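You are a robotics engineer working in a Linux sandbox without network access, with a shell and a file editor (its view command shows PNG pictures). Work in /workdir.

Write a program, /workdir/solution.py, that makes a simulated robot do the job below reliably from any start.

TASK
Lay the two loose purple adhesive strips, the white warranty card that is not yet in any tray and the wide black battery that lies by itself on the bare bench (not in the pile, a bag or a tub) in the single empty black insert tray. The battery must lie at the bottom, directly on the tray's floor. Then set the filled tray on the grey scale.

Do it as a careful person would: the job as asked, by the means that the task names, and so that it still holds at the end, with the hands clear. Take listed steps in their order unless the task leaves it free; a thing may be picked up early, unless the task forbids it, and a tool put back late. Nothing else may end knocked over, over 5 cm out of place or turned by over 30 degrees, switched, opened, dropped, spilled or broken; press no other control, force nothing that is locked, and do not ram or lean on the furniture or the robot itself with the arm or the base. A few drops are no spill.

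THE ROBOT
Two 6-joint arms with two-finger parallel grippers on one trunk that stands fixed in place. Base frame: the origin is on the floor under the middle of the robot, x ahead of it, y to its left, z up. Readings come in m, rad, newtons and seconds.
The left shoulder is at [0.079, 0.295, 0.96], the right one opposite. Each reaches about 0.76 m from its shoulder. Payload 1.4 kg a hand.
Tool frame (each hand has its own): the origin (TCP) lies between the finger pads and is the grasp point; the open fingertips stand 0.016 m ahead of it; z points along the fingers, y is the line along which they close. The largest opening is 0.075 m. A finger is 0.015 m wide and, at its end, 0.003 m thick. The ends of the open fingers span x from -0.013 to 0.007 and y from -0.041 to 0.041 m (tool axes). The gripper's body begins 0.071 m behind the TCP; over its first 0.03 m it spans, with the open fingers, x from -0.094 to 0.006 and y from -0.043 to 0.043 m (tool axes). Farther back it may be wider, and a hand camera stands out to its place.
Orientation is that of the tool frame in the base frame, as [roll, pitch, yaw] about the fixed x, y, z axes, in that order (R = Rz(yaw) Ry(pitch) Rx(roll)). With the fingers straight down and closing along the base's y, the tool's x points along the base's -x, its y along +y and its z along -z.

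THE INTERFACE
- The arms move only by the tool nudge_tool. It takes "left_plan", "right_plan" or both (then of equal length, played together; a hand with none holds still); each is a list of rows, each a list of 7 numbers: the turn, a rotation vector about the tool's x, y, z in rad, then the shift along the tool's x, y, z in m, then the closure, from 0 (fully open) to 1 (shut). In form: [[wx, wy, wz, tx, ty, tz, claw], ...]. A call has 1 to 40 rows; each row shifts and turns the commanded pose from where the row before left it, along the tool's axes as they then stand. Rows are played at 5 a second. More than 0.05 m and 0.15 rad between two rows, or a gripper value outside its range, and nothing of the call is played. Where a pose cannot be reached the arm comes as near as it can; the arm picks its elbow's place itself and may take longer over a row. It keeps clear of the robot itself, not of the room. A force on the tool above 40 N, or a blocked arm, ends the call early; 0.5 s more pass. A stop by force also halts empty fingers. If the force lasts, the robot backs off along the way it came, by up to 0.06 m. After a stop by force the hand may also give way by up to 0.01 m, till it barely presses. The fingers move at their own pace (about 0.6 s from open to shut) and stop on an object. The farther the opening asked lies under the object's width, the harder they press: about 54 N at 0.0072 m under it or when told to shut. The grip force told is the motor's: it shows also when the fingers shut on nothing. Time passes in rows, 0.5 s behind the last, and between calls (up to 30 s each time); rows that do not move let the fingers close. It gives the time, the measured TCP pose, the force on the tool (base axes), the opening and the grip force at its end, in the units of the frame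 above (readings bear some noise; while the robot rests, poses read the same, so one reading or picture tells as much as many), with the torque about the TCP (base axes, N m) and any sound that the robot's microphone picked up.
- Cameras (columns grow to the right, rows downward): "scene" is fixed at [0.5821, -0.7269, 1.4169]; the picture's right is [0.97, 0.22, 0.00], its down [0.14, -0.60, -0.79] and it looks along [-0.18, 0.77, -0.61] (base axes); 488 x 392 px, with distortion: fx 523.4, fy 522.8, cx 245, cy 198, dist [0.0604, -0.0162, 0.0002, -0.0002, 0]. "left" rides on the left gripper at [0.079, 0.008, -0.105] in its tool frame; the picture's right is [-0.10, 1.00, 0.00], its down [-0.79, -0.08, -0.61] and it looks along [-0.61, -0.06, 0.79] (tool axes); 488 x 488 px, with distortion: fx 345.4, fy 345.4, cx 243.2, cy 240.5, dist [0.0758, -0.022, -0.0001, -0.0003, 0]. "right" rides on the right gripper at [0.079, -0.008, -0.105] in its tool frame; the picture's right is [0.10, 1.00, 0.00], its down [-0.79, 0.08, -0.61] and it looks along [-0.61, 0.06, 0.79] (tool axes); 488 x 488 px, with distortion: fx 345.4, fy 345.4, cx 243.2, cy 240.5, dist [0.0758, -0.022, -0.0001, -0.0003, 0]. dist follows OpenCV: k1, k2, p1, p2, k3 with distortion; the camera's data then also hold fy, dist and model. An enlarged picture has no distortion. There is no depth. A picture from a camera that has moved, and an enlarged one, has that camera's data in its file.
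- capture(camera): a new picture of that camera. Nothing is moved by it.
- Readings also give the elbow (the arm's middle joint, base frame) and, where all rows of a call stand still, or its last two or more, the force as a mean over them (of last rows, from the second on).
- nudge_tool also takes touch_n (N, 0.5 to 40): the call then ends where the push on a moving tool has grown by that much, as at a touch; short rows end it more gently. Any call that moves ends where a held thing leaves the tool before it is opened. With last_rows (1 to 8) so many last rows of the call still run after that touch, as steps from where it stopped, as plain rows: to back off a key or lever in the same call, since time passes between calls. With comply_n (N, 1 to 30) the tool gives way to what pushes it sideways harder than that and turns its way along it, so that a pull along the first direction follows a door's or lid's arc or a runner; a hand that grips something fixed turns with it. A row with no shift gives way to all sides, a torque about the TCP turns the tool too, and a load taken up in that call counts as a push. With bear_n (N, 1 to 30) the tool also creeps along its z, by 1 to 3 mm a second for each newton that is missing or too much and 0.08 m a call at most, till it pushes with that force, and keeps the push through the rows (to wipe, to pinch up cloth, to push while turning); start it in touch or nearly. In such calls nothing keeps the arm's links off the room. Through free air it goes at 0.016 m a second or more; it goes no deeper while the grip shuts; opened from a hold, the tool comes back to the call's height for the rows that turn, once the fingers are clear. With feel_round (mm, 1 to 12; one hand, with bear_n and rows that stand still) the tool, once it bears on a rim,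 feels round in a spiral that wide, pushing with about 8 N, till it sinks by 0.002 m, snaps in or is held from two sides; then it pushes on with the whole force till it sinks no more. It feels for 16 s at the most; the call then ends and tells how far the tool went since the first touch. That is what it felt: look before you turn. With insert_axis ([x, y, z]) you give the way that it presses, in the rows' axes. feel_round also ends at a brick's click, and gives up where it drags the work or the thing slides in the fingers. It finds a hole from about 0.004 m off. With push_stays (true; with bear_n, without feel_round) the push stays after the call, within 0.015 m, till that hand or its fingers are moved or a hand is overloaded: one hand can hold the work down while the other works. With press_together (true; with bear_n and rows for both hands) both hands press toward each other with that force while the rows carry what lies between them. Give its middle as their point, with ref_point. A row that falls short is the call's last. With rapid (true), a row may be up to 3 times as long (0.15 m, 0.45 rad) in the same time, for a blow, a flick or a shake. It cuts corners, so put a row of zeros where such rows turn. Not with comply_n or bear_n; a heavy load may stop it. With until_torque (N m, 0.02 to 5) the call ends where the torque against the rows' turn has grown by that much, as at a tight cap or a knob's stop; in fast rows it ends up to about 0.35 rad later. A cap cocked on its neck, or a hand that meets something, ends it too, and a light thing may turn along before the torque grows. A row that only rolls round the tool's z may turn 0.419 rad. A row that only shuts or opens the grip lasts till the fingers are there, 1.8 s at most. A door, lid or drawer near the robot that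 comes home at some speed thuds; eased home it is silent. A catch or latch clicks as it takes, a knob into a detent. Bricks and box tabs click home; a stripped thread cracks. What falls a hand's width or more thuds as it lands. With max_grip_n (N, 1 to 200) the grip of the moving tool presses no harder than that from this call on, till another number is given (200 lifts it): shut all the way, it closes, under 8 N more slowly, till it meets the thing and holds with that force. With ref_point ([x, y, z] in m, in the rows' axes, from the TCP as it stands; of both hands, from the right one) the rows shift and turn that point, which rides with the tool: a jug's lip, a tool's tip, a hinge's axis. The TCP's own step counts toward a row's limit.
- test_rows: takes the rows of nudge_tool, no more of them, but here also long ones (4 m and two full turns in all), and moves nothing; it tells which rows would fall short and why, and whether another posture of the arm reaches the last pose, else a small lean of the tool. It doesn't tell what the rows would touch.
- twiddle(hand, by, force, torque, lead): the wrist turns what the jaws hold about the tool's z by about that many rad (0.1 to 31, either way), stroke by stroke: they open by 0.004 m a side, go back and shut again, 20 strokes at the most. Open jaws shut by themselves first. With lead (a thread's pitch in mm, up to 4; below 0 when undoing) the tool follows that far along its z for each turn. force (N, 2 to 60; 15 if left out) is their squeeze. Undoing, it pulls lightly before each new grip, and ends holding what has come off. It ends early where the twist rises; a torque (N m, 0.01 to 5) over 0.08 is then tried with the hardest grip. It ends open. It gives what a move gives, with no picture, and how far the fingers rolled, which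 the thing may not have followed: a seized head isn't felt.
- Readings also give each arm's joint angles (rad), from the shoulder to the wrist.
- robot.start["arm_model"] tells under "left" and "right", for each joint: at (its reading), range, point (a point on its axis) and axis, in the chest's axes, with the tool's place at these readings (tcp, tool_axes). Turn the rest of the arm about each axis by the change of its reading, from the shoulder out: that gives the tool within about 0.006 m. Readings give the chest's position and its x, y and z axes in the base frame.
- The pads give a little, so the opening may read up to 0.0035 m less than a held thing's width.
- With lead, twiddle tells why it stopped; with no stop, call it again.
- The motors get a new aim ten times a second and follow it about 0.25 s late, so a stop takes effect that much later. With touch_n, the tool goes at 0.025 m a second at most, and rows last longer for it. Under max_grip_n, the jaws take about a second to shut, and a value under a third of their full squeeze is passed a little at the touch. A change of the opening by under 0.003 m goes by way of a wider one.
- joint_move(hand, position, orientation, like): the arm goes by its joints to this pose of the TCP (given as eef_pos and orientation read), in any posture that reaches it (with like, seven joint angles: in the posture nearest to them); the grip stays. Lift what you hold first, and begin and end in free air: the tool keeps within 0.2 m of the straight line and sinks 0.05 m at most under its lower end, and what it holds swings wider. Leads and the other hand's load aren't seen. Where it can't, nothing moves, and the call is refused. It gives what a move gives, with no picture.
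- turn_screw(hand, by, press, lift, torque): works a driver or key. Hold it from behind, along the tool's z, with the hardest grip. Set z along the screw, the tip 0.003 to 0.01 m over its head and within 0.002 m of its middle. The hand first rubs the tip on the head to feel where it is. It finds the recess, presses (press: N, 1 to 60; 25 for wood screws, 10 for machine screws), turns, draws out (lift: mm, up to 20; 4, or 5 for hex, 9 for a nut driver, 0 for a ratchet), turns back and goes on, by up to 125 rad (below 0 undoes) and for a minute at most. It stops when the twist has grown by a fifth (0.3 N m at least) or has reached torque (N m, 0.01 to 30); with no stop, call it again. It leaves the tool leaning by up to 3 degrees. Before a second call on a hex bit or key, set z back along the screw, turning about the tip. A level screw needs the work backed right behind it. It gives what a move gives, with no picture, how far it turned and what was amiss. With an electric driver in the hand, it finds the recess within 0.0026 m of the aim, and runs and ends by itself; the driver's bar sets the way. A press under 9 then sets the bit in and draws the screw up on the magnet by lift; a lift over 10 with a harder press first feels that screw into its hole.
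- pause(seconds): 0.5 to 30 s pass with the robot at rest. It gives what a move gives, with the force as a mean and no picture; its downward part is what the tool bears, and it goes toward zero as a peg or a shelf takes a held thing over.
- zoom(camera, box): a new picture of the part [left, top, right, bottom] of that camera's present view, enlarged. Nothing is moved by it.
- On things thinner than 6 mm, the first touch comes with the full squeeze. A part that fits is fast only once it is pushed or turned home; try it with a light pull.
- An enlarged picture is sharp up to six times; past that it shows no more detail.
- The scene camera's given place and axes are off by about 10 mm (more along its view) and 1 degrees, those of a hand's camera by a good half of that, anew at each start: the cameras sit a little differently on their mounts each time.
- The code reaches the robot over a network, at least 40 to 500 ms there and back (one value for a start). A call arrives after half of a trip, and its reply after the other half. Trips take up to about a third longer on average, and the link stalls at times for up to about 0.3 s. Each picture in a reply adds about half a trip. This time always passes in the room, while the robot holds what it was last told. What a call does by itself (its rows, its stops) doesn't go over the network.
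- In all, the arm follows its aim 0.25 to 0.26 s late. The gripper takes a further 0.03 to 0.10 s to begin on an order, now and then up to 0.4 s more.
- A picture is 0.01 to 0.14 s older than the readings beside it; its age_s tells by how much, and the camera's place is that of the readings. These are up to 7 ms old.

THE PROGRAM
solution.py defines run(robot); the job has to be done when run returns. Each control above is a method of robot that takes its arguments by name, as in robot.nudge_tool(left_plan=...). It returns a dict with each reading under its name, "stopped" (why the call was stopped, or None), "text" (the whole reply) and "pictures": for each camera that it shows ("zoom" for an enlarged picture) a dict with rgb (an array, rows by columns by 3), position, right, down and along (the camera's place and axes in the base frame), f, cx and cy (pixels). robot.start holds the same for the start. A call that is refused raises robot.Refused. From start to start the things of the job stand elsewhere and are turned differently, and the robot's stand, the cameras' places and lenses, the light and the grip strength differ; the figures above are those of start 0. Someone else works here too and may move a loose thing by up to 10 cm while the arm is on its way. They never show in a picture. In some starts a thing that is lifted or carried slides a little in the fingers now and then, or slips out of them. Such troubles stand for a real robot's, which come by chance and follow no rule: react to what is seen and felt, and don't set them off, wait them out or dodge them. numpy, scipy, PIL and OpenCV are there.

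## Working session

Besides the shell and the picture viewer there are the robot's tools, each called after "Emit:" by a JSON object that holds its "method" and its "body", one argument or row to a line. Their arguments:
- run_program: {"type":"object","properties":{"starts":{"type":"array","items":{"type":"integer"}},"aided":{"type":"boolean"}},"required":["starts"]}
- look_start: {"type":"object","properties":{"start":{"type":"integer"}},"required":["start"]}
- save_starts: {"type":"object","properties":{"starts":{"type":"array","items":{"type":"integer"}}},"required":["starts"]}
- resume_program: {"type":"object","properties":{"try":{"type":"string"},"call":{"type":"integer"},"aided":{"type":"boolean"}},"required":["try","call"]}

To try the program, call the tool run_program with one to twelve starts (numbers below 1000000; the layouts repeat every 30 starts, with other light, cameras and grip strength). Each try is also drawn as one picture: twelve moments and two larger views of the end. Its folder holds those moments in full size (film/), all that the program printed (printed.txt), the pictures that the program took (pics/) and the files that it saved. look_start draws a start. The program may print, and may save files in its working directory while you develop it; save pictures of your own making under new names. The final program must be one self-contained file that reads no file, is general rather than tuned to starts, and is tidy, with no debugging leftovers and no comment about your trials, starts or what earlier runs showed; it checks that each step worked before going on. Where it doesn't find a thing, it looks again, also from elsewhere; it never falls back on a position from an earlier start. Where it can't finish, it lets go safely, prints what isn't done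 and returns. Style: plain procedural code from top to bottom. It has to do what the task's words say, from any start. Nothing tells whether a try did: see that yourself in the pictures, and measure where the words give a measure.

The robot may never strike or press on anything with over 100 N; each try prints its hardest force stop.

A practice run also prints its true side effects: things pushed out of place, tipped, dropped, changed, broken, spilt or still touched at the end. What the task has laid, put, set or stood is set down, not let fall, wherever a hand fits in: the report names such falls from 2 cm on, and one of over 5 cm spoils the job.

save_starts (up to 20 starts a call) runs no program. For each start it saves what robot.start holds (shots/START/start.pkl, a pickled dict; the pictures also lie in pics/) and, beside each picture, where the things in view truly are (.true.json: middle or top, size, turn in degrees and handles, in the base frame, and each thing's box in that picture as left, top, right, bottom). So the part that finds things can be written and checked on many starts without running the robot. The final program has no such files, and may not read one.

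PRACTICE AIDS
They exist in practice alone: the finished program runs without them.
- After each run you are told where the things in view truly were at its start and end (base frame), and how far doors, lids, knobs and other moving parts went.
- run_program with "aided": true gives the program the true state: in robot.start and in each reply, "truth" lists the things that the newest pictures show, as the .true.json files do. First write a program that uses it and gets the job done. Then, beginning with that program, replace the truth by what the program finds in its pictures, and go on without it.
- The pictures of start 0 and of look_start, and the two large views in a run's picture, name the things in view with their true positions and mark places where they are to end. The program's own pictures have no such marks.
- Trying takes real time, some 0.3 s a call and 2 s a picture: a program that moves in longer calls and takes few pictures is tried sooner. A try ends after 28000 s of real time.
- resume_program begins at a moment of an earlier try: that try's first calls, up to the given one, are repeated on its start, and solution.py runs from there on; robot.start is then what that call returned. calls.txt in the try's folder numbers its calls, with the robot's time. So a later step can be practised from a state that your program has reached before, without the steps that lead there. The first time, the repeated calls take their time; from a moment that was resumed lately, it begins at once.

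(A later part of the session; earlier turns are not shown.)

```bash
cd /workdir && wc -l src/*.py && cat src/a_head.py src/c_arm.py
```

```text
  113 src/a_head.py
  309 src/b_vision.py
  208 src/c_arm.py
  218 src/d_look.py
  293 src/e_fill.py
  211 src/f_weigh.py
   36 src/g_run.py
   68 src/z_dev.py
 1456 total
"""Fill the empty insert tray (battery, warranty card, two strips) and set it on the scale."""
import cv2
import numpy as np
from scipy.optimize import least_squares
from scipy.spatial.transform import Rotation

BENCH = 0.76
UP = np.array([0.0, 0.0, 1.0])
OTHER = {"left": "right", "right": "left"}

# Of each thing: length, width, height of its top, height of its lower edge, corner radius.
SHAPE = {
    "tray": (0.187, 0.100, 0.013, 0.0, 0.012),
    "scale": (0.170, 0.160, 0.018, 0.013, 0.024),
    "battery": (0.098, 0.056, 0.004, 0.0, 0.005),
    "card": (0.072, 0.064, 0.0, 0.0, 0.004),
    "strip": (0.056, 0.030, 0.0, 0.0, 0.004),
}
FLOOR = (0.166, 0.083)  # the inside of the tray
RIM = 0.004  # how far inside the tray's outline the top of its rim lies
FLANGE = 0.002  # by which the tray's foot stands out beyond its walls
BUTTON = np.array([0.063, 0.0514, 0.018])  # the scale's tare button, in the scale's frame

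# How well a patch of a picture must match a thing to count as one.
LEAST = {"tray": 0.55, "scale": 0.45, "battery": 0.7, "card": 0.6, "strip": 0.55}

# The point between the fingertips, in the tool frame. All poses below are of this point.
TIP = np.array([0.003, 0.0, 0.016])
WIDE = 0.075
TILTS = np.radians(np.arange(4, 45, 2))  # the fingers may lean this far, to reach farther
BITE = 0.002  # how far ahead of that point the fingertips meet a thing's edge

# The openings at which the fingers hold and free each thing, and how far it then stands out
# ahead of the fingertips and above them.
PINCH = {"battery": 0.045, "card": 0.046, "strip": 0.045}
RELEASE = {"battery": 0.064, "card": 0.069, "strip": 0.063}
HELD = {"battery": (0.053, 0.003), "card": (0.044, 0.02), "strip": (0.023, 0.02)}
CARRY = 0.035

# The openings between which the fingers read when they hold a stiff thing.
GRIPPED = {"battery": (0.051, 0.059), "tray": (0.002, 0.014)}

# The tray is carried by an end wall: how far that is from its middle, the opening with which
# the fingers straddle it, and how high it is lifted.
WALL = 0.087
STRADDLE = 0.028
LIFT = 0.044

state = {}


class Unfinished(Exception):
    """The job cannot be taken further."""


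# ---------------------------------------------------------------- geometry

def turn(vector):
    return cv2.Rodrigues(np.asarray(vector, float))[0]


def turn_between(a, b):
    """The rotation vector, in the axes of a, that takes a to b."""
    return Rotation.from_matrix(a.T @ b).as_rotvec()


def along(angle):
    return np.array([np.cos(angle), np.sin(angle), 0.0])


def wrapped(angle, period=2 * np.pi):
    return (angle + period / 2) % period - period / 2


def at_height(point, height):
    return np.array([point[0], point[1], BENCH + height])


def attitude(heading, tilt):
    """Fingers down and closing level, leaning by tilt toward heading."""
    return turn(heading * UP) @ turn([0, -tilt, 0]) @ np.diag([-1.0, 1.0, -1.0])


def local(thing, points):
    """Points in the frame of a thing, whose x runs along its length."""
    return (points - thing["at"]) @ turn(thing["yaw"] * UP)


def placed(thing, points):
    """Points of a thing's own frame in the base frame."""
    return thing["at"] + np.asarray(points) @ turn(thing["yaw"] * UP).T


def box(thing, half_length, half_width, low, high):
    """The corners of a box round the middle of a thing."""
    return placed(thing, [[x, y, z] for x in (-half_length, half_length) for y in (-half_width, half_width)
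                          for z in (low, high)])


def grid(centre, yaw, half_length, half_width, step):
    x, y = np.meshgrid(np.arange(-half_length, half_length + step / 2, step),
                       np.arange(-half_width, half_width + step / 2, step), indexing="ij")
    return centre + x[..., None] * along(yaw) + y[..., None] * along(yaw + np.pi / 2)


def top_of(thing):
    """Points all over a thing, one to a square millimetre."""
    return grid(thing["at"], thing["yaw"], *np.divide(SHAPE[thing["kind"]][:2], 2), 0.001).reshape(-1, 3)


def outside(thing, points):
    """How far points lie outside the outline of a thing, seen from above."""
    return (np.abs(local(thing, points)[..., :2]) - np.array(SHAPE[thing["kind"]][:2]) / 2).max(-1)


# ---------------------------------------------------------------- arms

def foot(hand):
    return np.array([0.06, 0.3 if hand == "left" else -0.3, 0.96])


def bearing(hand, point):
    offset = point - foot(hand)
    return np.arctan2(offset[1], offset[0])


def joints_for(hand, tip, axes):
    """The six joint angles for a pose, and how far they stay from their limits."""
    upper, fore, wrist = 0.264, 0.2522, 0.074
    reach = tip - axes @ (TIP + [0.0438, 0, 0.1664]) - foot(hand)
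    yaw = np.arctan2(reach[1], reach[0])
    rest = turn(-yaw * UP) @ axes @ turn([0, -np.pi / 2, 0])
    pitch = np.arctan2(-rest[2, 0], rest[0, 0])
    side = np.arcsin(np.clip(rest[1, 0], -1, 1))
    roll = np.arctan2(-rest[1, 2], rest[1, 1])
    out = np.hypot(reach[0], reach[1]) - 0.02 - wrist * np.cos(pitch)
    down = -reach[2] - wrist * np.sin(pitch)
    elbow = np.arccos(np.clip((out ** 2 + down ** 2 - upper ** 2 - fore ** 2) / (2 * upper * fore), -1, 1))
    shoulder = np.arctan2(down, out) - np.arctan2(fore * np.sin(elbow), upper + fore * np.cos(elbow))
    bend = pitch - shoulder - elbow
    margin = min(elbow - 0.3, 2.7 - elbow, 1.536 - abs(bend - 0.24), 1.4 - abs(side), 2.05 - abs(roll))
    return np.array([yaw, shoulder, elbow, bend, side, roll]), margin


def reachable(hand, spot, heading, tilt, top=0.04):
    """Whether the hand can work at spot and above it, with some room for corrections."""
    axes = attitude(heading, tilt)
    ahead = 0.008 * along(bearing(hand, spot))
    return all(joints_for(hand, *as_read(hand, spot + ahead + rise * UP, axes))[1] > 0.08 for rise in (-0.02, top))


def reading(hand, name):
    return np.array(state["reply"][f"{hand}_{name}"])


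def read_pose(hand):
    axes = Rotation.from_euler("xyz", reading(hand, "orientation")).as_matrix()
    return reading(hand, "eef_pos") + axes @ TIP, axes


def error(hand, tip):
    """How much higher the hand truly is than it reads, and how it leans, as its camera has
    last measured. The lean is kept in axes that turn with the arm."""
    *lean, height = turn(bearing(hand, tip) * UP) @ state[hand]["error"]
    return height * UP, turn([*lean, 0])


def pose(hand):
    tip, axes = read_pose(hand)
    shift, lean = error(hand, tip)
    return tip + shift, lean @ axes


def as_read(hand, tip, axes):
    shift, lean = error(hand, tip)
    return tip - shift, lean.T @ axes


def send(hand, rows):
    state["reply"] = state["robot"].nudge_tool(**{hand + "_plan": rows})
    return state["reply"]["stopped"]


def claw(opening):
    return float(np.clip(1 - opening / WIDE, 0, 1))


def rows_along(hand, path):
    frames = [(tip - axes @ TIP, axes) for tip, axes in (as_read(hand, *step) for step in path)]
    return [np.r_[turn_between(a, b), a.T @ (q - p), claw(state[hand]["opening"])].tolist()
            for (p, a), (q, b) in zip(frames, frames[1:])]


def spares_trunk(hand, tip, axes):
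    """Whether the arm gets to a pose, and a little nearer, without meeting the robot's own body."""
    rows = rows_along(hand, [pose(hand), (tip - [0.015, 0, 0], axes)])
    return "robot's body" not in state["robot"].test_rows(**{hand + "_plan": rows})["text"]


def follow(hand, path):
    """Moves by the steps of a path of poses, and rests. The steps add to the last command, so
    that a path from the measured pose also makes up for what the soft joints trail behind."""
    rows = rows_along(hand, path + 2 * path[-1:])
    for first in range(0, len(rows), 40):
        stopped = send(hand, rows[first:first + 40])
        if stopped:
            return stopped
    return None


def heading_of(hand, tip, axes):
    """The heading of a pose, counted from the arm's direction as the wrist turns."""
    ahead = bearing(hand, tip)
    return ahead + wrapped(np.arctan2(-axes[0, 1], axes[1, 1]) - ahead)


def straight(hand, start, end, step):
    """Poses along a straight way, closer together where the joints have to turn fast."""
    (p, a), (q, b) = start, end
    swing = heading_of(hand, q, b) - heading_of(hand, p, a)
    rest = turn_between(turn(swing * UP) @ a, b)

    def between(s):
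        return p + s * (q - p), turn(s * swing * UP) @ a @ turn(s * rest)

    fine = np.linspace(0, 1, 31)
    joints = [joints_for(hand, *as_read(hand, *between(s)))[0][:4] for s in fine]
    even = max(np.linalg.norm(q - p) / step, (abs(swing) + np.linalg.norm(rest)) / min(0.12, 5 * step), 0.1)
    rows = np.r_[0, np.cumsum(np.maximum(np.abs(np.diff(joints, axis=0)).max(1) / (4.5 * step), even / 30))]
    return [between(s) for s in np.interp(np.linspace(0, rows[-1], int(rows[-1]) + 2), rows, fine)]


def go(hand, tip, axes, within=0.003, step=0.02):
    """Goes straight to a pose and corrects what is left. It stops short of pressing hard, and of
    a straight elbow, which does not fold again. Tells whether it got there."""
    aim = tip
    while joints_for(hand, *as_read(hand, aim, axes))[0][2] < 0.3:
        aim = aim - 0.002 * along(bearing(hand, aim))
    for _ in range(5):
        stopped = follow(hand, straight(hand, pose(hand), (aim, axes), step))
        now, held = pose(hand)
        twist = 0.05 * np.linalg.norm(turn_between(held, axes))
        blocked = stopped and "held thing" not in stopped or pressure(hand) > 12
        if np.linalg.norm(now - aim) + twist < within or blocked or reading(hand, "joint angles")[3] < 0.25:
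            break
    return np.linalg.norm(now - tip) + twist < within + 0.004


def rise(hand, height, step=0.01):
    """Goes straight up to a height over the bench, if the fingertips are under it."""
    tip, axes = pose(hand)
    if tip[2] < BENCH + height - 0.004:
        go(hand, at_height(tip, height), axes, 0.008, step)


def grip(hand, opening, step=WIDE):
    """Brings the fingers to an opening, by steps of the given size."""
    state[hand]["opening"] = opening
    for _ in range(3):
        now = float(reading(hand, "opening"))
        widths = np.linspace(now, opening, int(abs(opening - now) / step) + 2)[1:]
        if not send(hand, [[0] * 6 + [claw(width)] for width in (*widths, opening)]):
            break


def yielding(hand, force):
    """The shift and turn that the command needs for the soft joints to press down with force."""
    tip, axes = read_pose(hand)
    angles = joints_for(hand, tip, axes)[0]
    steps = [(tip + 1e-5 * d[:3], turn(1e-5 * d[3:]) @ axes) for d in np.eye(6)]
    jacobian = np.linalg.pinv(np.array([joints_for(hand, *p)[0] - angles for p in steps]).T / 1e-5, 1e-3)
    change = jacobian @ (-force * jacobian[2] / [130, 130, 130, 60, 20, 20])
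    return change[:3], change[3:]


def bear(hand, force, roll=np.zeros(3)):
    """Adds to the force with which the fingertips press down, and may roll them as well."""
    shift, twist = yielding(hand, force)
    tip, axes = pose(hand)
    follow(hand, [(tip + s * shift, turn(s * (twist + roll)) @ axes) for s in np.linspace(0, 1, 4)])


def pressure(hand):
    return float(reading(hand, "contact_force")[2])


def press_evenly(hand, force, heading):
    """Presses the open fingertips on the bench and rolls till both bear alike."""
    step, last = np.radians(1.0), 0
    for _ in range(12):
        now = pressure(hand)
        uneven = along(heading) @ reading(hand, "moment") / now / 0.039 if now > 0.6 * force else 0
        if now > force - 1.5 and abs(uneven) < 0.4:
            break
        if uneven * last < 0:
            step *= 0.6
        last = uneven or last
        bear(hand, np.clip(force - now, -3, 6), along(heading) * step * np.clip(uneven, -1, 1))


def touch_down(hand, force):
    """Lowers what the hand holds till it rests."""
    for _ in range(12):
        if pressure(hand) > force:
            return
        bear(hand, 3)


def lift_off(hand):
    """Raises what the hand holds by unloading the joints. A straight move would begin with the
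    wrist, which has the least friction, and scrape it along the bench."""
    height = pose(hand)[0][2]
    for _ in range(12):
        bear(hand, -max(pressure(hand), 0) - 2.5)
        if pose(hand)[0][2] > height + 0.006:
            return


def ease_off(hand):
    if pressure(hand) > 2:
        bear(hand, -pressure(hand))
```

```bash
cd /workdir && cat src/d_look.py
```

```text
# ---------------------------------------------------------------- looking

def hand_view(hand, with_load=True):
    """A new picture from the hand's camera, with the gripper's own outline marked."""
    view = view_of(state["robot"].capture(camera=hand)["pictures"][hand])
    if state[hand]["mount"] is None:
        return view
    tip, axes = pose(hand)
    view["eye"], view["axes"] = tip + axes @ state[hand]["mount"][0], axes @ state[hand]["mount"][1]
    half = float(reading(hand, "opening")) / 2
    finger = np.array([[0.001, 0, 0], [0.001, 0.003, 0], [-0.008, 0, 0], [-0.008, 0.003, 0],
                       [-0.045, -0.004, -0.075], [0.003, 0, -0.07], [0.003, 0.026, -0.06], [-0.04, 0.03, -0.075]])
    for side in (-1, 1):
        hide(view, tip + (finger + [0, half, 0]) * [1, side, 1] @ axes.T)
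    body = [[x, y, z] for x in (-0.1, 0.003) for y in (-0.07, 0.07) for z in (-0.077, -0.11)]
    hide(view, tip + np.array(body) @ axes.T)
    if with_load and state[hand]["holding"]:
        hide(view, tip + state[hand]["bulk"] @ axes.T)
    return view


def fingertip(excess, pixel):
    """The point of the dark wedge near pixel, in an image of how green each pixel has been."""
    left, top = int(pixel[0]) - 50, int(pixel[1]) - 45
    patch = cv2.resize(excess[top:top + 110, left:left + 100], None, fx=4, fy=4)
    finger, bench = np.percentile(patch[-40:], 15), np.median(patch[:80])
    dark = cv2.morphologyEx((patch < finger + 0.42 * (bench - finger)).astype(np.uint8),
                            cv2.MORPH_OPEN, np.ones((5, 5)))
    count, labels = cv2.connectedComponents(dark)
    if bench - finger < 14 or count < 2:
        return None
    rows, columns = np.nonzero(labels == np.bincount(labels[-1], minlength=count)[1:].argmax() + 1)
    point = rows.min()
    if not 20 < point < 380 or np.ptp(columns[rows < point + 16]) > 60 or np.ptp(columns[rows < point + 60]) > 120:
        return None
    return np.array([left + columns[rows < point + 12].mean() / 4 - 0.4, top + point / 4 - 0.5])


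def learn_mount(hand, views):
    """Works out where the camera sits on the hand from where it sees the open fingertips."""
    tip, axes = read_pose(hand)
    view = views[-1]
    excess = np.max([cv2.GaussianBlur(v["rgb"][..., 1] - v["rgb"][..., ::2].max(-1), (0, 0), 0.9) for v in views], 0)
    nominal = np.array([[0, -0.039, 0], [0, 0.039, 0]])
    pixels = [fingertip(excess, pixel) for pixel in project(view, tip + nominal @ axes.T)]
    if pixels[0] is None or pixels[1] is None:
        return
    rays = np.array([ray(view, pixel) for pixel in pixels]) @ axes
    eye = axes.T @ (view["eye"] - tip)
    middle = rays.mean(0)
    x = least_squares(lambda x: (eye + rays * x[4:, None] - x[:3] - nominal @ turn(x[3] * middle).T).ravel(),
                      [0, 0, 0, 0, 0.14, 0.14]).x
    if np.linalg.norm(x[:3]) < 0.025 and abs(x[3]) < 0.06:
        back = turn(-x[3] * middle)
        state[hand]["mount"] = back @ (eye - x[:3]), back @ axes.T @ view["axes"]


def same(a, b):
    return a["kind"] == b["kind"] and np.linalg.norm(a["at"] - b["at"]) < 0.025


def forget(thing):
    state["seen"] = [other for other in state["seen"] if not same(thing, other)]


def remember(thing):
    forget(thing)
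    state["seen"].insert(0, thing)


def credible(thing, change):
    """An outline must match the better, the more the hand has to lean for it. A thing that is
    only partly in view counts only where it has been seen before."""
    if thing["match"] < np.clip(0.45 + 3 * np.linalg.norm(change[:2]), 0.55, 0.88):
        return False
    known = any(same(thing, other) for other in state["seen"])
    return known or thing["match"] > 0.7 and thing["match"] * thing["shown"] > 0.55


def odd_one(view, pivot, things):
    """Of sightings that do not all agree, the one without which the rest hold up best."""
    def standing(odd):
        change, fitted = fit(view, pivot, [thing for thing in things if thing is not odd])
        return sum(credible(thing, change) for thing in fitted), merit(change, fitted)

    return max(things, key=standing) if len(things) > 1 else things[0]


def look(hand, expected=(), hidden=None):
    """Finds the things that lie on the bench in the hand camera's view, and measures the
    hand's error by them. Returns the corrected view and the things."""
    whole = hand_view(hand)
    view = dict(whole, free=whole["free"].copy())
    if hidden is not None:
        hide(view, hidden)
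    tip = pose(hand)[0]
    radius = 0.08 + tip[2] - BENCH
    found = [face_front(view, tip, thing) if kind == "scale" else thing for kind in SHAPE
             for thing in candidates(view, kind, tip, radius + SHAPE[kind][0] / 2, LEAST[kind])]
    pool = [*expected, *sorted(found, key=lambda thing: -thing["score"])]
    while pool:
        things = []
        for thing in pool:
            if all(outside(other, thing["at"]) > 0 and outside(thing, other["at"]) > 0 for other in things):
                things.append(thing)
        change, fitted = fit(view, tip, things)
        if all(credible(thing, change) for thing in fitted):
            state[hand]["error"] = state[hand]["error"] + turn(-bearing(hand, tip) * UP) @ change
            state[hand]["errors"].append(state[hand]["error"])
            for thing in fitted:
                remember(thing)
            return leaned(whole, tip, change), fitted
        odd = odd_one(view, tip, things)
        pool = [thing for thing in pool if thing is not odd]
    return whole, []


def overlook(hand, place, swivel=0.0):
    """Holds the hand's camera high over a place on the bench."""
    rise(hand, 0.05, 0.02)
    state[hand]["error"] = np.median(state[hand]["errors"], axis=0)
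    ahead = bearing(hand, place)
    distance = np.linalg.norm((place - foot(hand))[:2])
    radius = np.clip(distance - 0.04, 0.27, 0.46)
    tip = at_height(foot(hand) + radius * along(ahead), 0.15)
    wanted = np.clip(np.arctan2(distance - radius + 0.076, 0.27) - 0.42, 0, 0.5)
    for tilt in np.arange(wanted, 0.7, 0.05):
        if joints_for(hand, *as_read(hand, tip, attitude(ahead + swivel, tilt)))[1] > 0.2:
            break
    go(hand, tip, attitude(ahead + swivel, tilt), 0.025, 0.035)


def scene_sightings(picture, kind):
    return candidates(view_of(picture), kind, np.array([0.45, 0, 0]), 0.45, LEAST[kind])


def places_to_look(hand, kind):
    """Where a thing has been seen, then where the scene camera shows one, then all round."""
    yield from [thing["at"] for thing in state["seen"] if thing["kind"] == kind][:3]
    for picture in (state["robot"].start["pictures"]["scene"], None):
        picture = picture or state["robot"].capture(camera="scene")["pictures"]["scene"]
        yield from [thing["at"] for thing in scene_sightings(picture, kind)]
    inward = -1 if hand == "left" else 1
    for radius, degrees in ((0.35, 35), (0.48, 25), (0.48, 45), (0.6, 30), (0.6, 5), (0.45, 5), (0.35, 60)):
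        yield foot(hand) + radius * along(inward * np.radians(degrees))


def park(hand):
    rise(hand, 0.1, 0.03)
    go(hand, at_height([0.28, 0.4 if hand == "left" else -0.4], 0.2), attitude(0, 0.1), 0.03, 0.04)


def get_ready(hand):
    """Opens a hand and turns it over the bench till its camera has seen both fingertips."""
    grip(hand, WIDE)
    views = []
    for place in places_to_look(hand, "tray"):
        for swivel in (0.4, 0.0):
            overlook(hand, place, swivel)
            views.append(hand_view(hand))
        learn_mount(hand, views)
        if state[hand]["mount"] is not None:
            return
    raise Unfinished(f"the {hand} camera does not show the fingertips")


def work_with(hand):
    """Gets one hand ready for work, with the other out of its way."""
    if state["working"] != hand:
        state["working"] = hand
        park(OTHER[hand])
        if state[hand]["mount"] is None:
            get_ready(hand)
        find_tray(hand)
    return hand


def find(hand, kind):
    """Looks from one place after another till a thing of this kind is seen well. A full hand
    looks from either side, past what it holds."""
    for place in places_to_look(hand, kind):
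        for side in (0.11, -0.11) if state[hand]["holding"] else (0, 0):
            overlook(hand, place + side * along(bearing(hand, place) + np.pi / 2))
            view, things = look(hand)
            thing = max((thing for thing in things if thing["kind"] == kind),
                        key=lambda thing: thing["shown"] * thing["score"], default=None)
            if thing and thing["shown"] > 0.5 and thing.get("faced", True):
                return view, thing
            if thing:
                place = thing["at"]
            elif not side:
                break
    return None, None


def find_tray(hand):
    view, tray = find(hand, "tray")
    if tray is None:
        raise Unfinished("the tray is not to be seen")
    state["tray"] = tray
    return view


def sight_again(hand, thing):
    """The same thing as the hand's camera sees it now, or None if it is no longer there."""
    if thing.get("askew"):
        view = look(hand)[0]
        if thing["kind"] == "tray":
            return by_walls(view, thing["at"], 0.024)
        return by_print(view, thing, thing["at"], 0.02)
    remember(thing)
    before = state[hand]["error"]
    near = [other for other in look(hand, [thing])[1] if same(thing, other)]
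    if not near:
        state[hand]["error"] = before
    return min(near, key=lambda other: np.linalg.norm(other["at"] - thing["at"]), default=None)
```

```bash
cd /workdir && cat src/e_fill.py
```

```text
# ---------------------------------------------------------------- filling the tray

def grasp_line(thing):
    """The heading, up to a half turn, at which the fingers close across a thing."""
    return thing["yaw"] + (np.pi / 2 if thing["kind"] == "strip" else 0)


def toward(heading, line):
    """The direction of a line that is nearer to heading."""
    return heading + wrapped(line - heading, np.pi)


def headings_at(hand, thing, tilt):
    first = toward(bearing(hand, thing["at"]), grasp_line(thing))
    return [heading for heading in (first, first + np.pi) if reachable(hand, thing["at"], heading, tilt)]


def slight(tilts):
    """Of the leans that would do, a slight one, though not the one that stretches the arm straight."""
    return tilts[:3][-1] if tilts else None


def tilt_for(hand, thing, tray):
    """A lean of the fingers with which the hand reaches both a thing and the tray."""
    return slight([tilt for tilt in TILTS if headings_at(hand, thing, tilt) and headings_at(hand, tray, tilt)])


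def take_hold(hand, kind, corners):
    """Notes what the hand holds, and the room that this takes up in front of its camera."""
    tip, axes = pose(hand)
    state[hand].update(holding=kind, bulk=(corners - tip) @ axes)


def grips(hand):
    """Whether the fingers hold the battery or the tray's wall. A grip that has gone slack is renewed."""
    narrowest, widest = GRIPPED[state[hand]["holding"]]
    asked = state[hand]["opening"]
    if narrowest < reading(hand, "opening") < widest and reading(hand, "grasp_force") < 25:
        grip(hand, asked + 0.004)
        grip(hand, asked)
    return narrowest < reading(hand, "opening") < widest and reading(hand, "grasp_force") > 8


def let_go(hand, opening, height=0.045):
    grip(hand, opening, 0.003)
    state[hand]["holding"] = None
    rise(hand, height)


def stand_by(hand, thing, heading, axes, force):
    """Stands the open fingertips on the bench at the middle of a thing's edges. As they shift
    under the load, and a sheet held off its middle springs out, that is checked by eye."""
    for _ in range(3):
        if not go(hand, at_height(thing["at"] - BITE * along(heading), 0.003), axes, 0.003, 0.008):
            return False
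        press_evenly(hand, force, heading)
        if thing["kind"] == "battery":
            break
        unloaded = state[hand]["error"]
        seen = sight_again(hand, thing) or thing
        off = (seen["at"] - pose(hand)[0]) @ along(heading) - BITE
        state[hand]["error"] = unloaded
        if abs(off) < (0.0022 if thing["kind"] == "strip" else 0.005):
            break
        ease_off(hand)
        rise(hand, 0.009)
        thing = dict(thing, at=thing["at"] + off * along(heading))
    return True


def pick(hand, thing, tilt, force):
    """Stands the fingertips on the bench either side of a thing, closes them on its edges
    and lifts it. A sheet bows up between them. Tells whether it has left the bench."""
    kind = thing["kind"]
    heading = headings_at(hand, thing, tilt)[0]
    grip(hand, WIDE)
    height = 0.036
    for _ in range(5):
        go(hand, at_height(thing["at"], height), attitude(heading, tilt), height / 6)
        seen = sight_again(hand, thing)
        if seen is None:
            return False
        shift = np.linalg.norm(seen["at"] - thing["at"]) + 0.05 * abs(wrapped(grasp_line(seen) - heading, np.pi))
        thing, heading = seen, toward(heading, grasp_line(seen))
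        if height < 0.02 and shift < 0.006:
            break
        if shift < 0.015:
            height = 0.014
    else:
        return False
    axes = attitude(heading, tilt)
    if not stand_by(hand, thing, heading, axes, force):
        return False
    grip(hand, PINCH[kind] - (0.006 if thing.get("askew") else 0), 0.006 if kind == "battery" else 0.003)
    ease_off(hand)
    half_width = float(reading(hand, "opening")) / 2
    take_hold(hand, kind, box({"at": pose(hand)[0], "yaw": heading}, HELD[kind][0], half_width, 0, HELD[kind][1]))
    go(hand, at_height(thing["at"], CARRY), axes, 0.008, 0.01)
    if grips(hand) if kind == "battery" else not left_behind(hand, thing):
        forget(thing)
        return True
    go(hand, at_height(thing["at"], 0.008), axes, 0.004, 0.01)
    let_go(hand, WIDE)
    return False


def left_behind(hand, thing):
    """Whether a sheet still lies flat under the lifted fingers."""
    view = hand_view(hand, False)
    fitted = fit(view, pose(hand)[0], [thing])[1][0]
    return fitted["match"] * fitted["shown"] > 0.6 and np.linalg.norm(fitted["at"] - thing["at"]) < 0.015


def line_up(hand, tilt, ahead):
    """Brings a full hand low over the tray, by way of a place from which its near end shows.
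    Gives the spot under it and the heading there."""
    for _ in range(5):
        headings = headings_at(hand, state["tray"], tilt)
        if not headings:
            raise Unfinished("the tray is out of reach")
        last, heading = state["tray"], headings[0]
        go(hand, at_height(last["at"] - 0.04 * along(heading), CARRY), attitude(heading, tilt), 0.005)
        state["tray"] = sight_again(hand, last) or last
        if state["tray"] is last:
            find_tray(hand)
        elif np.linalg.norm(state["tray"]["at"] - last["at"]) < 0.015:
            break
    else:
        raise Unfinished("the hand cannot be lined up with the tray")
    heading = toward(heading, state["tray"]["yaw"])
    spot = state["tray"]["at"] + ahead * along(heading)
    go(hand, at_height(spot, CARRY), attitude(heading, tilt), 0.005)
    seen = sight_again(hand, state["tray"]) or state["tray"]
    across = along(heading + np.pi / 2)
    return spot + across * np.clip((seen["at"] - spot) @ across, -0.008, 0.008), heading


def lay(hand, tilt, ahead):
    """Sets the battery on the tray's floor, or lets a sheet go just over what lies there,
    so that the fingertips drag nothing."""
    kind = state[hand]["holding"]
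    spot, heading = line_up(hand, tilt, ahead)
    if kind != "battery" or grips(hand):
        go(hand, at_height(spot, 0.02), attitude(heading, tilt), 0.002, 0.008)
        go(hand, at_height(spot, 0.005 if kind == "battery" else 0.0115), attitude(heading, tilt), 0.0025, 0.005)
        if kind == "battery":
            touch_down(hand, 4)
    let_go(hand, RELEASE[kind])


def stroke(hand, guide, spot, shift, height, pressed):
    """Draws the shut fingertips along from a spot on or by a thing that serves as their
    guide: at a height, or pressed on what lies there."""
    heading = bearing(hand, spot)
    tilt = slight([tilt for tilt in TILTS if all(reachable(hand, at, heading, tilt) for at in (spot, spot + shift))])
    if tilt is None:
        raise Unfinished(f"the {guide['kind']} is out of reach")
    axes = attitude(heading, tilt)
    grip(hand, 0)
    go(hand, at_height(spot, CARRY), axes, 0.005)
    spot = spot + (sight_again(hand, guide) or guide)["at"] - guide["at"]
    go(hand, at_height(spot, height), axes, 0.002, 0.006)
    if pressed:
        touch_down(hand, 3)
    go(hand, pose(hand)[0] + shift, axes, 0.003, 0.005)
    ease_off(hand)
    rise(hand, 0.05)
    grip(hand, WIDE)


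def front(points, way, depth):
    """The middle of those points that lie foremost along a way."""
    ahead = points @ way / np.linalg.norm(way)
    return points[ahead > ahead.max() - depth].mean(0)


def clear_rim(hand, kind, points):
    """Goes by the points of a thing that lie beyond the tray's rim. If they are most of it,
    drags it out on the open bench; if not, sweeps it in by its raised edge."""
    tray = state["tray"]
    length, width = SHAPE[kind][:2]
    middle = local(tray, points.mean(0))[:2]
    side = np.argmax(np.abs(middle) - np.divide(FLOOR, 2))
    out = along(tray["yaw"] + side * np.pi / 2) * np.sign(middle[side])
    distance = outside(tray, points)
    within = 1 - len(points) * 1e-6 / (length * width)
    if within < 0.5:
        shift = out * (0.02 + max(within, 0) * length - distance.min())
        stroke(hand, tray, front(points, out, 0.02), shift, 0.01, True)
    else:
        stroke(hand, tray, front(points, out, 0.01) + 0.018 * out, -out * (distance.max() + 0.032), 0.0155, False)


def tuck_in(hand, view):
    """Draws in a strip that lies in the tray with its end up on the rim. Tells whether there was one."""
    tray = state["tray"]
    points = top_of(tray) + 0.01 * UP
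    points = points[sample(view["purple"] * view["free"], project(view, points[None]))[0] > 0.5]
    caught = points[outside(tray, points) > -RIM]
    if len(caught) < 30:
        return False
    inner = points[(outside(tray, points) < -0.02) & (np.linalg.norm(points - caught.mean(0), axis=1) < 0.035)]
    if len(inner) < 60:
        return False
    way = inner.mean(0) - caught.mean(0)
    stroke(hand, tray, inner.mean(0), 0.02 * way / np.linalg.norm(way), 0.012, True)
    return True


def strips_shown(view, tray):
    purple = share(view, "purplish", grid(tray["at"] + 0.006 * UP, tray["yaw"], *np.divide(FLOOR, 2), 0.001))
    return int(purple > 0.05) + int(purple > 0.135)


def count_inside(hand, thing):
    """Puts right what lies on the tray's rim or far off its middle. Gives how many things like this
    one then show on its floor, and the battery if it leans on the tray from outside."""
    kind = thing["kind"]
    for attempt in range(6):
        view = find_tray(hand)
        tray = state["tray"]
        seen = None if kind == "strip" else by_print(view, thing, tray["at"], 0.15)
        points = top_of(seen) if seen else overhang(view, tray)
        if points is None or outside(tray, points).min() > 0.015:
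            if kind == "strip" and attempt < 3 and tuck_in(hand, view):
                continue
            return strips_shown(view, tray) if kind == "strip" else 0, None
        if seen:
            home = tray["at"] - seen["at"]
            on_floor = (np.abs(local(tray, points)[:, :2]) < (0.072, 0.0425)).all()
            if on_floor or kind == "card" and np.linalg.norm(home) < 0.008:
                return 1, None
            if outside(tray, seen["at"]) < (0.018 if kind == "battery" else -RIM):
                stroke(hand, tray, front(points, home, 0.025), home, 0.012, True)
                continue
            if kind == "battery":
                return 0, seen
        clear_rim(hand, kind, points[outside(tray, points) > -RIM])
    raise Unfinished(f"the {kind} stays on the tray's rim")


def find_curled(hand, sheet):
    """Looks for a sheet that has lost its flat shape, on the way from its last place to the tray."""
    for part in (0, 0.4, -0.4):
        place = sheet["at"] + part * (state["tray"]["at"] - sheet["at"])
        overlook(hand, place)
        view = look(hand)[0]
        hide(view, box(state["tray"], 0.095, 0.052, 0, 0.013))
        seen = by_print(view, sheet, place, 0.1)
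        if seen:
            return seen
    return None


def draw_nearer(kind):
    """Lets the right hand slide a thing toward the left one, which does not reach it."""
    hand = work_with("right")
    thing = find(hand, kind)[1]
    if thing:
        way = -along(bearing("left", thing["at"]))
        stroke(hand, thing, thing["at"] + 0.01 * way, 0.06 * way, 0.01, True)
        remember(dict(thing, at=thing["at"] + 0.06 * way))
    work_with("left")


def load(kind, places):
    """Lays things of a kind at places along the tray, till it shows them all, or none of those
    laid is left outside: a sheet with its white side up does not show on the card. Gives how many show."""
    hand = work_with("left")
    inside = laid = 0
    last = leaning = None
    for attempt in range(4 + 3 * len(places)):
        view, thing = (None, None) if leaning else find(hand, kind)
        last = with_print(view, thing) if thing else last
        thing = thing or leaning or last and find_curled(hand, last)
        if thing is None and laid >= len(places):
            print(f"No loose {kind} is left, though one does not show in the tray.")
            return inside
        if thing is None:
            raise Unfinished(f"no loose {kind} is to be seen")
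        tilt = tilt_for(hand, thing, state["tray"])
        if tilt is None:
            draw_nearer(kind)
            continue
        if pick(hand, thing, tilt, 6 if attempt - laid < 2 else 9):
            lay(hand, tilt, places[inside])
            laid += 1
        inside, leaning = count_inside(hand, last)
        if inside >= len(places):
            return inside
    raise Unfinished(f"the hand does not get the {kind} into the tray")
```

```bash
cd /workdir && cat src/b_vision.py
```

```text
# ---------------------------------------------------------------- pictures

def greenness(rgb):
    return (rgb[..., 1] - np.maximum(rgb[..., 0], rgb[..., 2])) / (rgb[..., 1] + 20)


def ramp(value, low, high):
    return np.clip((value - low) / (high - low), 0, 1)


def view_of(picture):
    """A picture with its camera, and how much each pixel looks like the bench or a thing."""
    rgb = picture["rgb"].astype(np.float32)
    soft = cv2.GaussianBlur(rgb, (0, 0), 0.8)
    green = ramp(greenness(soft), 0.06, 0.17)
    level = np.median(soft[..., 1][green > 0.9]) if (green > 0.9).sum() > 500 else 85.0
    low, high = soft.min(-1), soft.max(-1)
    over_green = (soft[..., ::2] - soft[..., 1:2]) / (soft[..., 1:2] + 20)
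    purple = ramp(over_green.min(-1), 0.04, 0.12)
    white = ramp(cv2.dilate(low, np.ones((3, 3))) / level, 1.2, 1.5) * ramp(low / (high + 1), 0.55, 0.7)
    vivid = (1 - green) * (1 - purple) * ramp(high - low, 60, 90)
    plain = (1 - green) * (1 - purple) - vivid
    return {
        "rgb": rgb,
        "eye": np.array(picture["position"], float),
        "axes": np.array([picture["right"], picture["down"], picture["along"]], float).T,
        "focal": np.array([picture["f"], picture.get("fy", picture["f"])]),
        "centre": np.array([picture["cx"], picture["cy"]]),
        "bend": picture.get("dist", (0, 0))[:2],
        "free": np.ones(green.shape, np.float32),
        "green": green,
        "purple": purple,
        "purplish": ramp(over_green.mean(-1), 0.08, 0.16),
        "vivid": vivid,
        "dark": (1 - green) * ramp(high / level, 1.35, 0.75),
        "tray": 1 - green - vivid,
        "battery": plain * (1 - 0.2 * white),
        "scale": plain * ramp(low / (high + 1), 0.55, 0.7) * ramp(high / level, 0.7, 1.0),
        "card": white * (1 - purple),
        "strip": np.maximum(purple, white),
    }


def bulge(view, flat):
    square = np.minimum((flat ** 2).sum(-1, keepdims=True), 2.0)
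    return 1 + view["bend"][0] * square + view["bend"][1] * square ** 2


def project(view, points):
    seen = (points - view["eye"]) @ view["axes"]
    flat = seen[..., :2] / np.maximum(seen[..., 2:], 1e-4)
    return flat * bulge(view, flat) * view["focal"] + view["centre"]


def ray(view, pixel):
    flat = bent = (pixel - view["centre"]) / view["focal"]
    for _ in range(5):
        flat = bent / bulge(view, flat)
    return view["axes"] @ np.r_[flat, 1.0]


def sample(image, pixels):
    """The image at a 2-D array of pixel places; zero beyond its border."""
    pixels = np.clip(pixels, -9, 9999).astype(np.float32)
    return cv2.remap(image.astype(np.float32), pixels[..., 0], pixels[..., 1], cv2.INTER_LINEAR)


def hide(view, corners):
    """Marks the part of a view that a convex body covers."""
    pixels = project(view, corners).clip(-3000, 3000).astype(np.int32)
    hull = cv2.convexHull(pixels)
    cv2.fillConvexPoly(view["free"], hull, 0)
    cv2.polylines(view["free"], [hull], True, 0, 9)


def share(view, colour, points):
    """The share of the visible points that show a colour."""
    pixels = project(view, points)
    free = sample(view["free"], pixels)
    return (sample(view[colour], pixels) * free).sum() / (free.sum() + 1e-6)


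# ---------------------------------------------------------------- finding things

def dark_rim(view, tray):
    points = top_of(tray)
    return share(view, "dark", points[None, outside(tray, points) > -0.014] + 0.007 * UP)


def candidates(view, kind, centre, radius, least):
    """Rectangles of a thing's size and colour with green bench round them, best first.
    Less of it need be in view where it lies as it was last seen."""
    length, width, height, under, _ = SHAPE[kind]
    step = 0.002 if length < 0.1 else 0.003
    half = round((radius + length / 2 + 0.012) / step)
    points = grid(at_height(centre, (height + under) / 2), 0, half * step, half * step, step)
    pixels = project(view, points)
    reach = points - view["eye"]
    free = sample(view["free"], pixels) * (-reach[..., 2] > 0.4 * np.linalg.norm(reach, axis=-1))
    layers = np.dstack([sample(view[kind], pixels) * free, sample(view["green"], pixels) * free, free])

    def total(image, margin):
        size = [int((side + 2 * margin) / step / 2) * 2 + 1 for side in (width, length)]
        return cv2.boxFilter(image, -1, size, normalize=False, borderType=cv2.BORDER_CONSTANT), size[0] * size[1]

    known = [(thing["yaw"], ramp(np.linalg.norm(points[..., :2] - thing["at"][:2], axis=-1), 0.035, 0))
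             for thing in state["seen"] if thing["kind"] == kind][:3]
    best = np.zeros(free.shape, np.float32)
    best_yaw = np.zeros(free.shape, np.float32)
    slack = 0.002 + length / 60
    for degrees in range(0, 180, 4):
        matrix = cv2.getRotationMatrix2D((half, half), -degrees, 1)
        turned = cv2.warpAffine(layers.astype(np.float32), matrix, free.shape)
        inner = total(turned, -slack / 2)[0]
        (near, near_area), (far, far_area) = total(turned, slack), total(turned, slack + 0.006)
        ring = far - near
        both = np.dstack([inner[..., 0] / (inner[..., 2] + 3) * ring[..., 1] / (ring[..., 2] + 1),
                          ring[..., 2] / (far_area - near_area)])
        back = cv2.warpAffine(both, matrix, free.shape, flags=cv2.WARP_INVERSE_MAP | cv2.INTER_LINEAR)
        score, visible = cv2.split(back)
        expected = np.zeros(free.shape)
        for yaw, nearness in known:
            if abs(wrapped(np.radians(degrees) - yaw, np.pi)) < 0.2:
                expected = np.maximum(expected, nearness)
        score *= ramp(visible + 0.25 * (expected > 0), 0.4, 0.55) * (0.9 + 0.1 * visible) * (1 + 0.1 * expected)
        best_yaw[score > best] = np.radians(degrees)
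        best = np.maximum(best, score)
    best[np.linalg.norm(points[..., :2] - centre[:2], axis=-1) > radius] = 0
    found = []
    while best.max() > least and len(found) < 3:
        index = np.unravel_index(best.argmax(), best.shape)
        thing = {"kind": kind, "at": at_height(points[index], 0), "yaw": float(best_yaw[index]),
                 "score": float(best[index])}
        found.append(thing)
        best[outside(thing, points) < width / 4] = 0
    return [thing for thing in found if kind != "tray" or dark_rim(view, thing) > 0.15]


def silhouette(thing, eye):
    """Points on the straight sides of a thing's outline as seen from eye, and their normals."""
    length, width, height, under, corner = SHAPE[thing["kind"]]
    inset = FLANGE if thing["kind"] == "tray" else 0
    eye = local(thing, eye)
    points, normals = [], []
    for side in range(4):
        normal, tangent = along(side * np.pi / 2), along((side + 1) * np.pi / 2)
        out, span = (width / 2, length / 2) if side % 2 else (length / 2, width / 2)
        upper = (out - inset - eye @ normal) / (eye[2] - height) > (out - eye @ normal) / (eye[2] - under)
        middle = normal * (out - inset) + height * UP if upper else normal * out + under * UP
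        for offset in np.linspace(corner - span, span - corner, int(np.clip(span / 0.002, 8, 25))):
            points.append(middle + offset * tangent)
            normals.append(normal)
    return np.array(points), np.array(normals)


def edges(view, thing, model, reach):
    """Searches across a thing's outline for the place where its colour ends. Gives for each
    point whether that was found, whether it is in view, its pixel and the way across."""
    points, normals = model
    pixels = project(view, placed(thing, points))
    tangent = project(view, placed(thing, points + 1e-3 * np.cross(normals, UP))) - pixels
    across = tangent[:, ::-1] * [1, -1] / (np.linalg.norm(tangent, axis=1, keepdims=True) + 1e-9)
    across *= np.sign(((project(view, placed(thing, points + 1e-3 * normals)) - pixels) * across).sum(1))[:, None]
    steps = np.arange(-reach - 4, reach + 4.1, 0.5)
    lines = pixels[:, None] + steps[:, None] * across[:, None]
    window = np.lib.stride_tricks.sliding_window_view
    alike = window(sample(view[thing["kind"]], lines), 17, axis=1)
    free = window(sample(view["free"], lines), 17, axis=1).min(-1) > 0.99
    fall = (alike[..., :7].mean(-1) - alike[..., 10:].mean(-1)) * free
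    best = (fall - 0.3 * np.abs(steps[8:-8]) / reach).argmax(1)
    rows = np.arange(len(points))
    piece = window(sample(view["rgb"], lines), 17, axis=1)[rows, best]
    inner, change = piece[..., :3].mean(-1), piece[..., -3:].mean(-1) - piece[..., :3].mean(-1)
    mix = np.einsum("nck,nc->nk", piece - inner[..., None], change) / ((change ** 2).sum(1)[:, None] + 1e-6)
    offset = steps[best + 8] + 0.5 * (8.5 - mix.clip(0, 1).sum(1))
    return fall[rows, best] > 0.45, free[:, free.shape[1] // 2], pixels + offset[:, None] * across, across


def leaned(view, pivot, change):
    """The view after its camera is tipped about pivot and raised."""
    tip = turn([change[0], change[1], 0])
    return dict(view, eye=pivot + tip @ (view["eye"] - pivot) + change[2] * UP, axes=tip @ view["axes"])


def fit_outlines(view, pivot, things, reaches):
    """Fits the outlines of things, and with them the camera's lean and height over the bench."""
    first = np.r_[0, 0, 0, np.ravel([[*thing["at"][:2], thing["yaw"]] for thing in things])]
    spread = np.r_[0.03, 0.03, 0.005, [0.01, 0.01, 0.2] * len(things)]
    models = [silhouette(thing, view["eye"]) for thing in things]

    def moved(x):
        return [dict(thing, at=at_height(own, 0), yaw=own[2]) for thing, own in zip(things, x[3:].reshape(-1, 3))]

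    def gaps(x):
        camera = leaned(view, pivot, x)
        return [((project(camera, placed(thing, model[0])) - pixels) * across).sum(1) * found
                for thing, model, (found, _, pixels, across) in zip(moved(x), models, seen)]

    def misfit(x):
        soft = max(1.0, reach / 4)
        return np.r_[soft * np.arcsinh(np.concatenate(gaps(x)) / soft), (x - first) / spread]

    x = first
    for reach in reaches:
        seen = [edges(leaned(view, pivot, x), thing, model, min(reach, round(250 * SHAPE[thing["kind"]][0])))
                for thing, model in zip(moved(x), models)]
        x = least_squares(misfit, x, x_scale=spread, max_nfev=20).x
    fitted = moved(x)
    for thing, gap, (found, shown, _, _) in zip(fitted, gaps(x), seen):
        thing["match"] = (found & shown & (np.abs(gap) < 1.5)).sum() / max(shown.sum(), 12)
        thing["shown"] = shown.mean()
    return x[:3], fitted


def merit(change, fitted):
    """A fit is the better, the more of the outlines it matches and the less the camera has to lean for it."""
    return np.mean([thing["match"] for thing in fitted]) - 2 * np.linalg.norm(change[:2])


def fit(view, pivot, things):
    """Fits by a wide search. As that is drawn off by what touches a thing, a poor fit is tried anew from close by."""
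    fits = [fit_outlines(view, pivot, things, (45, 18, 9, 5, 3))]
    if min(thing["match"] for thing in fits[0][1]) < 0.8:
        fits.append(fit_outlines(view, pivot, things, (12, 7, 5, 3)))
    return max(fits, key=lambda result: merit(*result))


def face_front(view, pivot, scale):
    """Turns a sighting of the scale by quarter turns till its dark digits and button are in front."""
    change, (fitted,) = fit(view, pivot, [scale])

    def darkness(quarters):
        turned = dict(fitted, yaw=fitted["yaw"] + quarters * np.pi / 2)
        front = grid(placed(turned, [0.059, 0.02, BUTTON[2]]), turned["yaw"], 0.014, 0.042, 0.001)
        pixels = project(leaned(view, pivot, change), front)
        light = sample(view["rgb"][..., 1], pixels)
        free = sample(view["free"], pixels) > 0.99
        return ((light < 0.7 * np.percentile(light, 75)) * free * (1 - sample(view["green"], pixels))).mean()

    second, best = sorted((darkness(quarters), quarters) for quarters in range(4))[-2:]
    return dict(scale, yaw=scale["yaw"] + best[1] * np.pi / 2, faced=best[0] > 0.02 + 1.5 * second[0])


def fine_print(view, points):
    """What is printed on a grid of points, as if seen from straight above."""
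    pixels = project(view, points)
    free = sample(view["free"], pixels)
    light = np.log(sample(view["rgb"][..., 1], pixels) + 30) * free
    sharp, dull = (cv2.GaussianBlur(light, (0, 0), s) / (cv2.GaussianBlur(free, (0, 0), s) + 1e-3) for s in (0.7, 2))
    return np.tanh(20 * (sharp - dull) * free)


def with_print(view, thing):
    """A thing together with what is printed on it, by millimetres."""
    length, width, height = SHAPE[thing["kind"]][:3]
    margin = 0.003 if thing["kind"] == "card" else -0.003
    points = grid(at_height(thing["at"], height), thing["yaw"], length / 2 + margin, width / 2 + margin, 0.001)
    return dict(thing, print=fine_print(view, points))


def by_print(view, thing, centre, reach):
    """The place within reach of centre that is most like a thing's print, or None."""
    half = round(1000 * reach) + len(thing["print"]) // 2
    grain = np.random.default_rng(0).normal(0, 0.2, (2 * half + 1, 2 * half + 1)).astype(np.float32)
    sightings = []
    for height in (0.005, 0.013):
        whole = fine_print(view, grid(at_height(centre, height), 0, half / 1000, half / 1000, 0.001))
        for degrees in range(0, 360, 2):
            turned = cv2.warpAffine(whole, cv2.getRotationMatrix2D((half, half), -degrees, 1), whole.shape)
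            scores = cv2.matchTemplate(turned + grain, thing["print"], cv2.TM_CCOEFF_NORMED)
            _, score, _, corner = cv2.minMaxLoc(scores)
            frame = {"at": at_height(centre, 0), "yaw": np.radians(degrees)}
            middle = (corner[::-1] + np.array(thing["print"].shape) // 2 - half) / 1000
            sightings.append(dict(thing, at=placed(frame, [*middle, 0]), yaw=frame["yaw"], score=score, askew=True))
    best = max(sightings, key=lambda sighting: sighting["score"])
    return best if best["score"] > (0.5 if thing["kind"] == "strip" else 0.42) else None


def by_walls(view, centre, reach):
    """The tray within reach of centre, known by its dark walls whatever it stands on, or None."""
    points = grid(at_height(centre, 0.025), 0, reach + 0.11, reach + 0.11, 0.002)
    pixels = project(view, points)
    dark = (sample(view["dark"], pixels) - 0.4) * sample(view["free"], pixels)
    sightings = []
    for yaw in np.radians(np.arange(0, 180, 3)):
        tray = {"kind": "tray", "at": points[55, 55], "yaw": yaw, "askew": True}
        distance = outside(tray, points[:111, :111])
        walls, beyond = np.abs(distance + 0.006) < 0.006, np.abs(distance - 0.006) < 0.005
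        pattern = (walls / walls.sum() - beyond / beyond.sum()).astype(np.float32)
        _, score, _, (column, row) = cv2.minMaxLoc(cv2.matchTemplate(dark, pattern, cv2.TM_CCORR))
        sightings.append(dict(tray, at=at_height(points[row + 55, column + 55], 0), score=score))
    best = max(sightings, key=lambda sighting: sighting["score"])
    return best if best["score"] > 0.21 else None


def overhang(view, tray):
    """The points of a sheet that lies over the tray's rim or close by it, beyond the floor."""
    points = grid(tray["at"] + 0.01 * UP, tray["yaw"], 0.2, 0.15, 0.001)
    distance = outside(tray, points)
    sheet = sample(view["strip"] * view["free"], project(view, points)) > 0.5
    sheet = cv2.morphologyEx(sheet.astype(np.uint8), cv2.MORPH_CLOSE, np.ones((3, 3))) * (distance > -RIM)
    count, labels = cv2.connectedComponents(cv2.morphologyEx(sheet, cv2.MORPH_OPEN, np.ones((9, 9))))
    for label in range(1, count):
        blob = labels == label
        if distance[blob].min() < 0.015 and 150 < blob.sum() < 6000:
            return points[blob]
    return None
```

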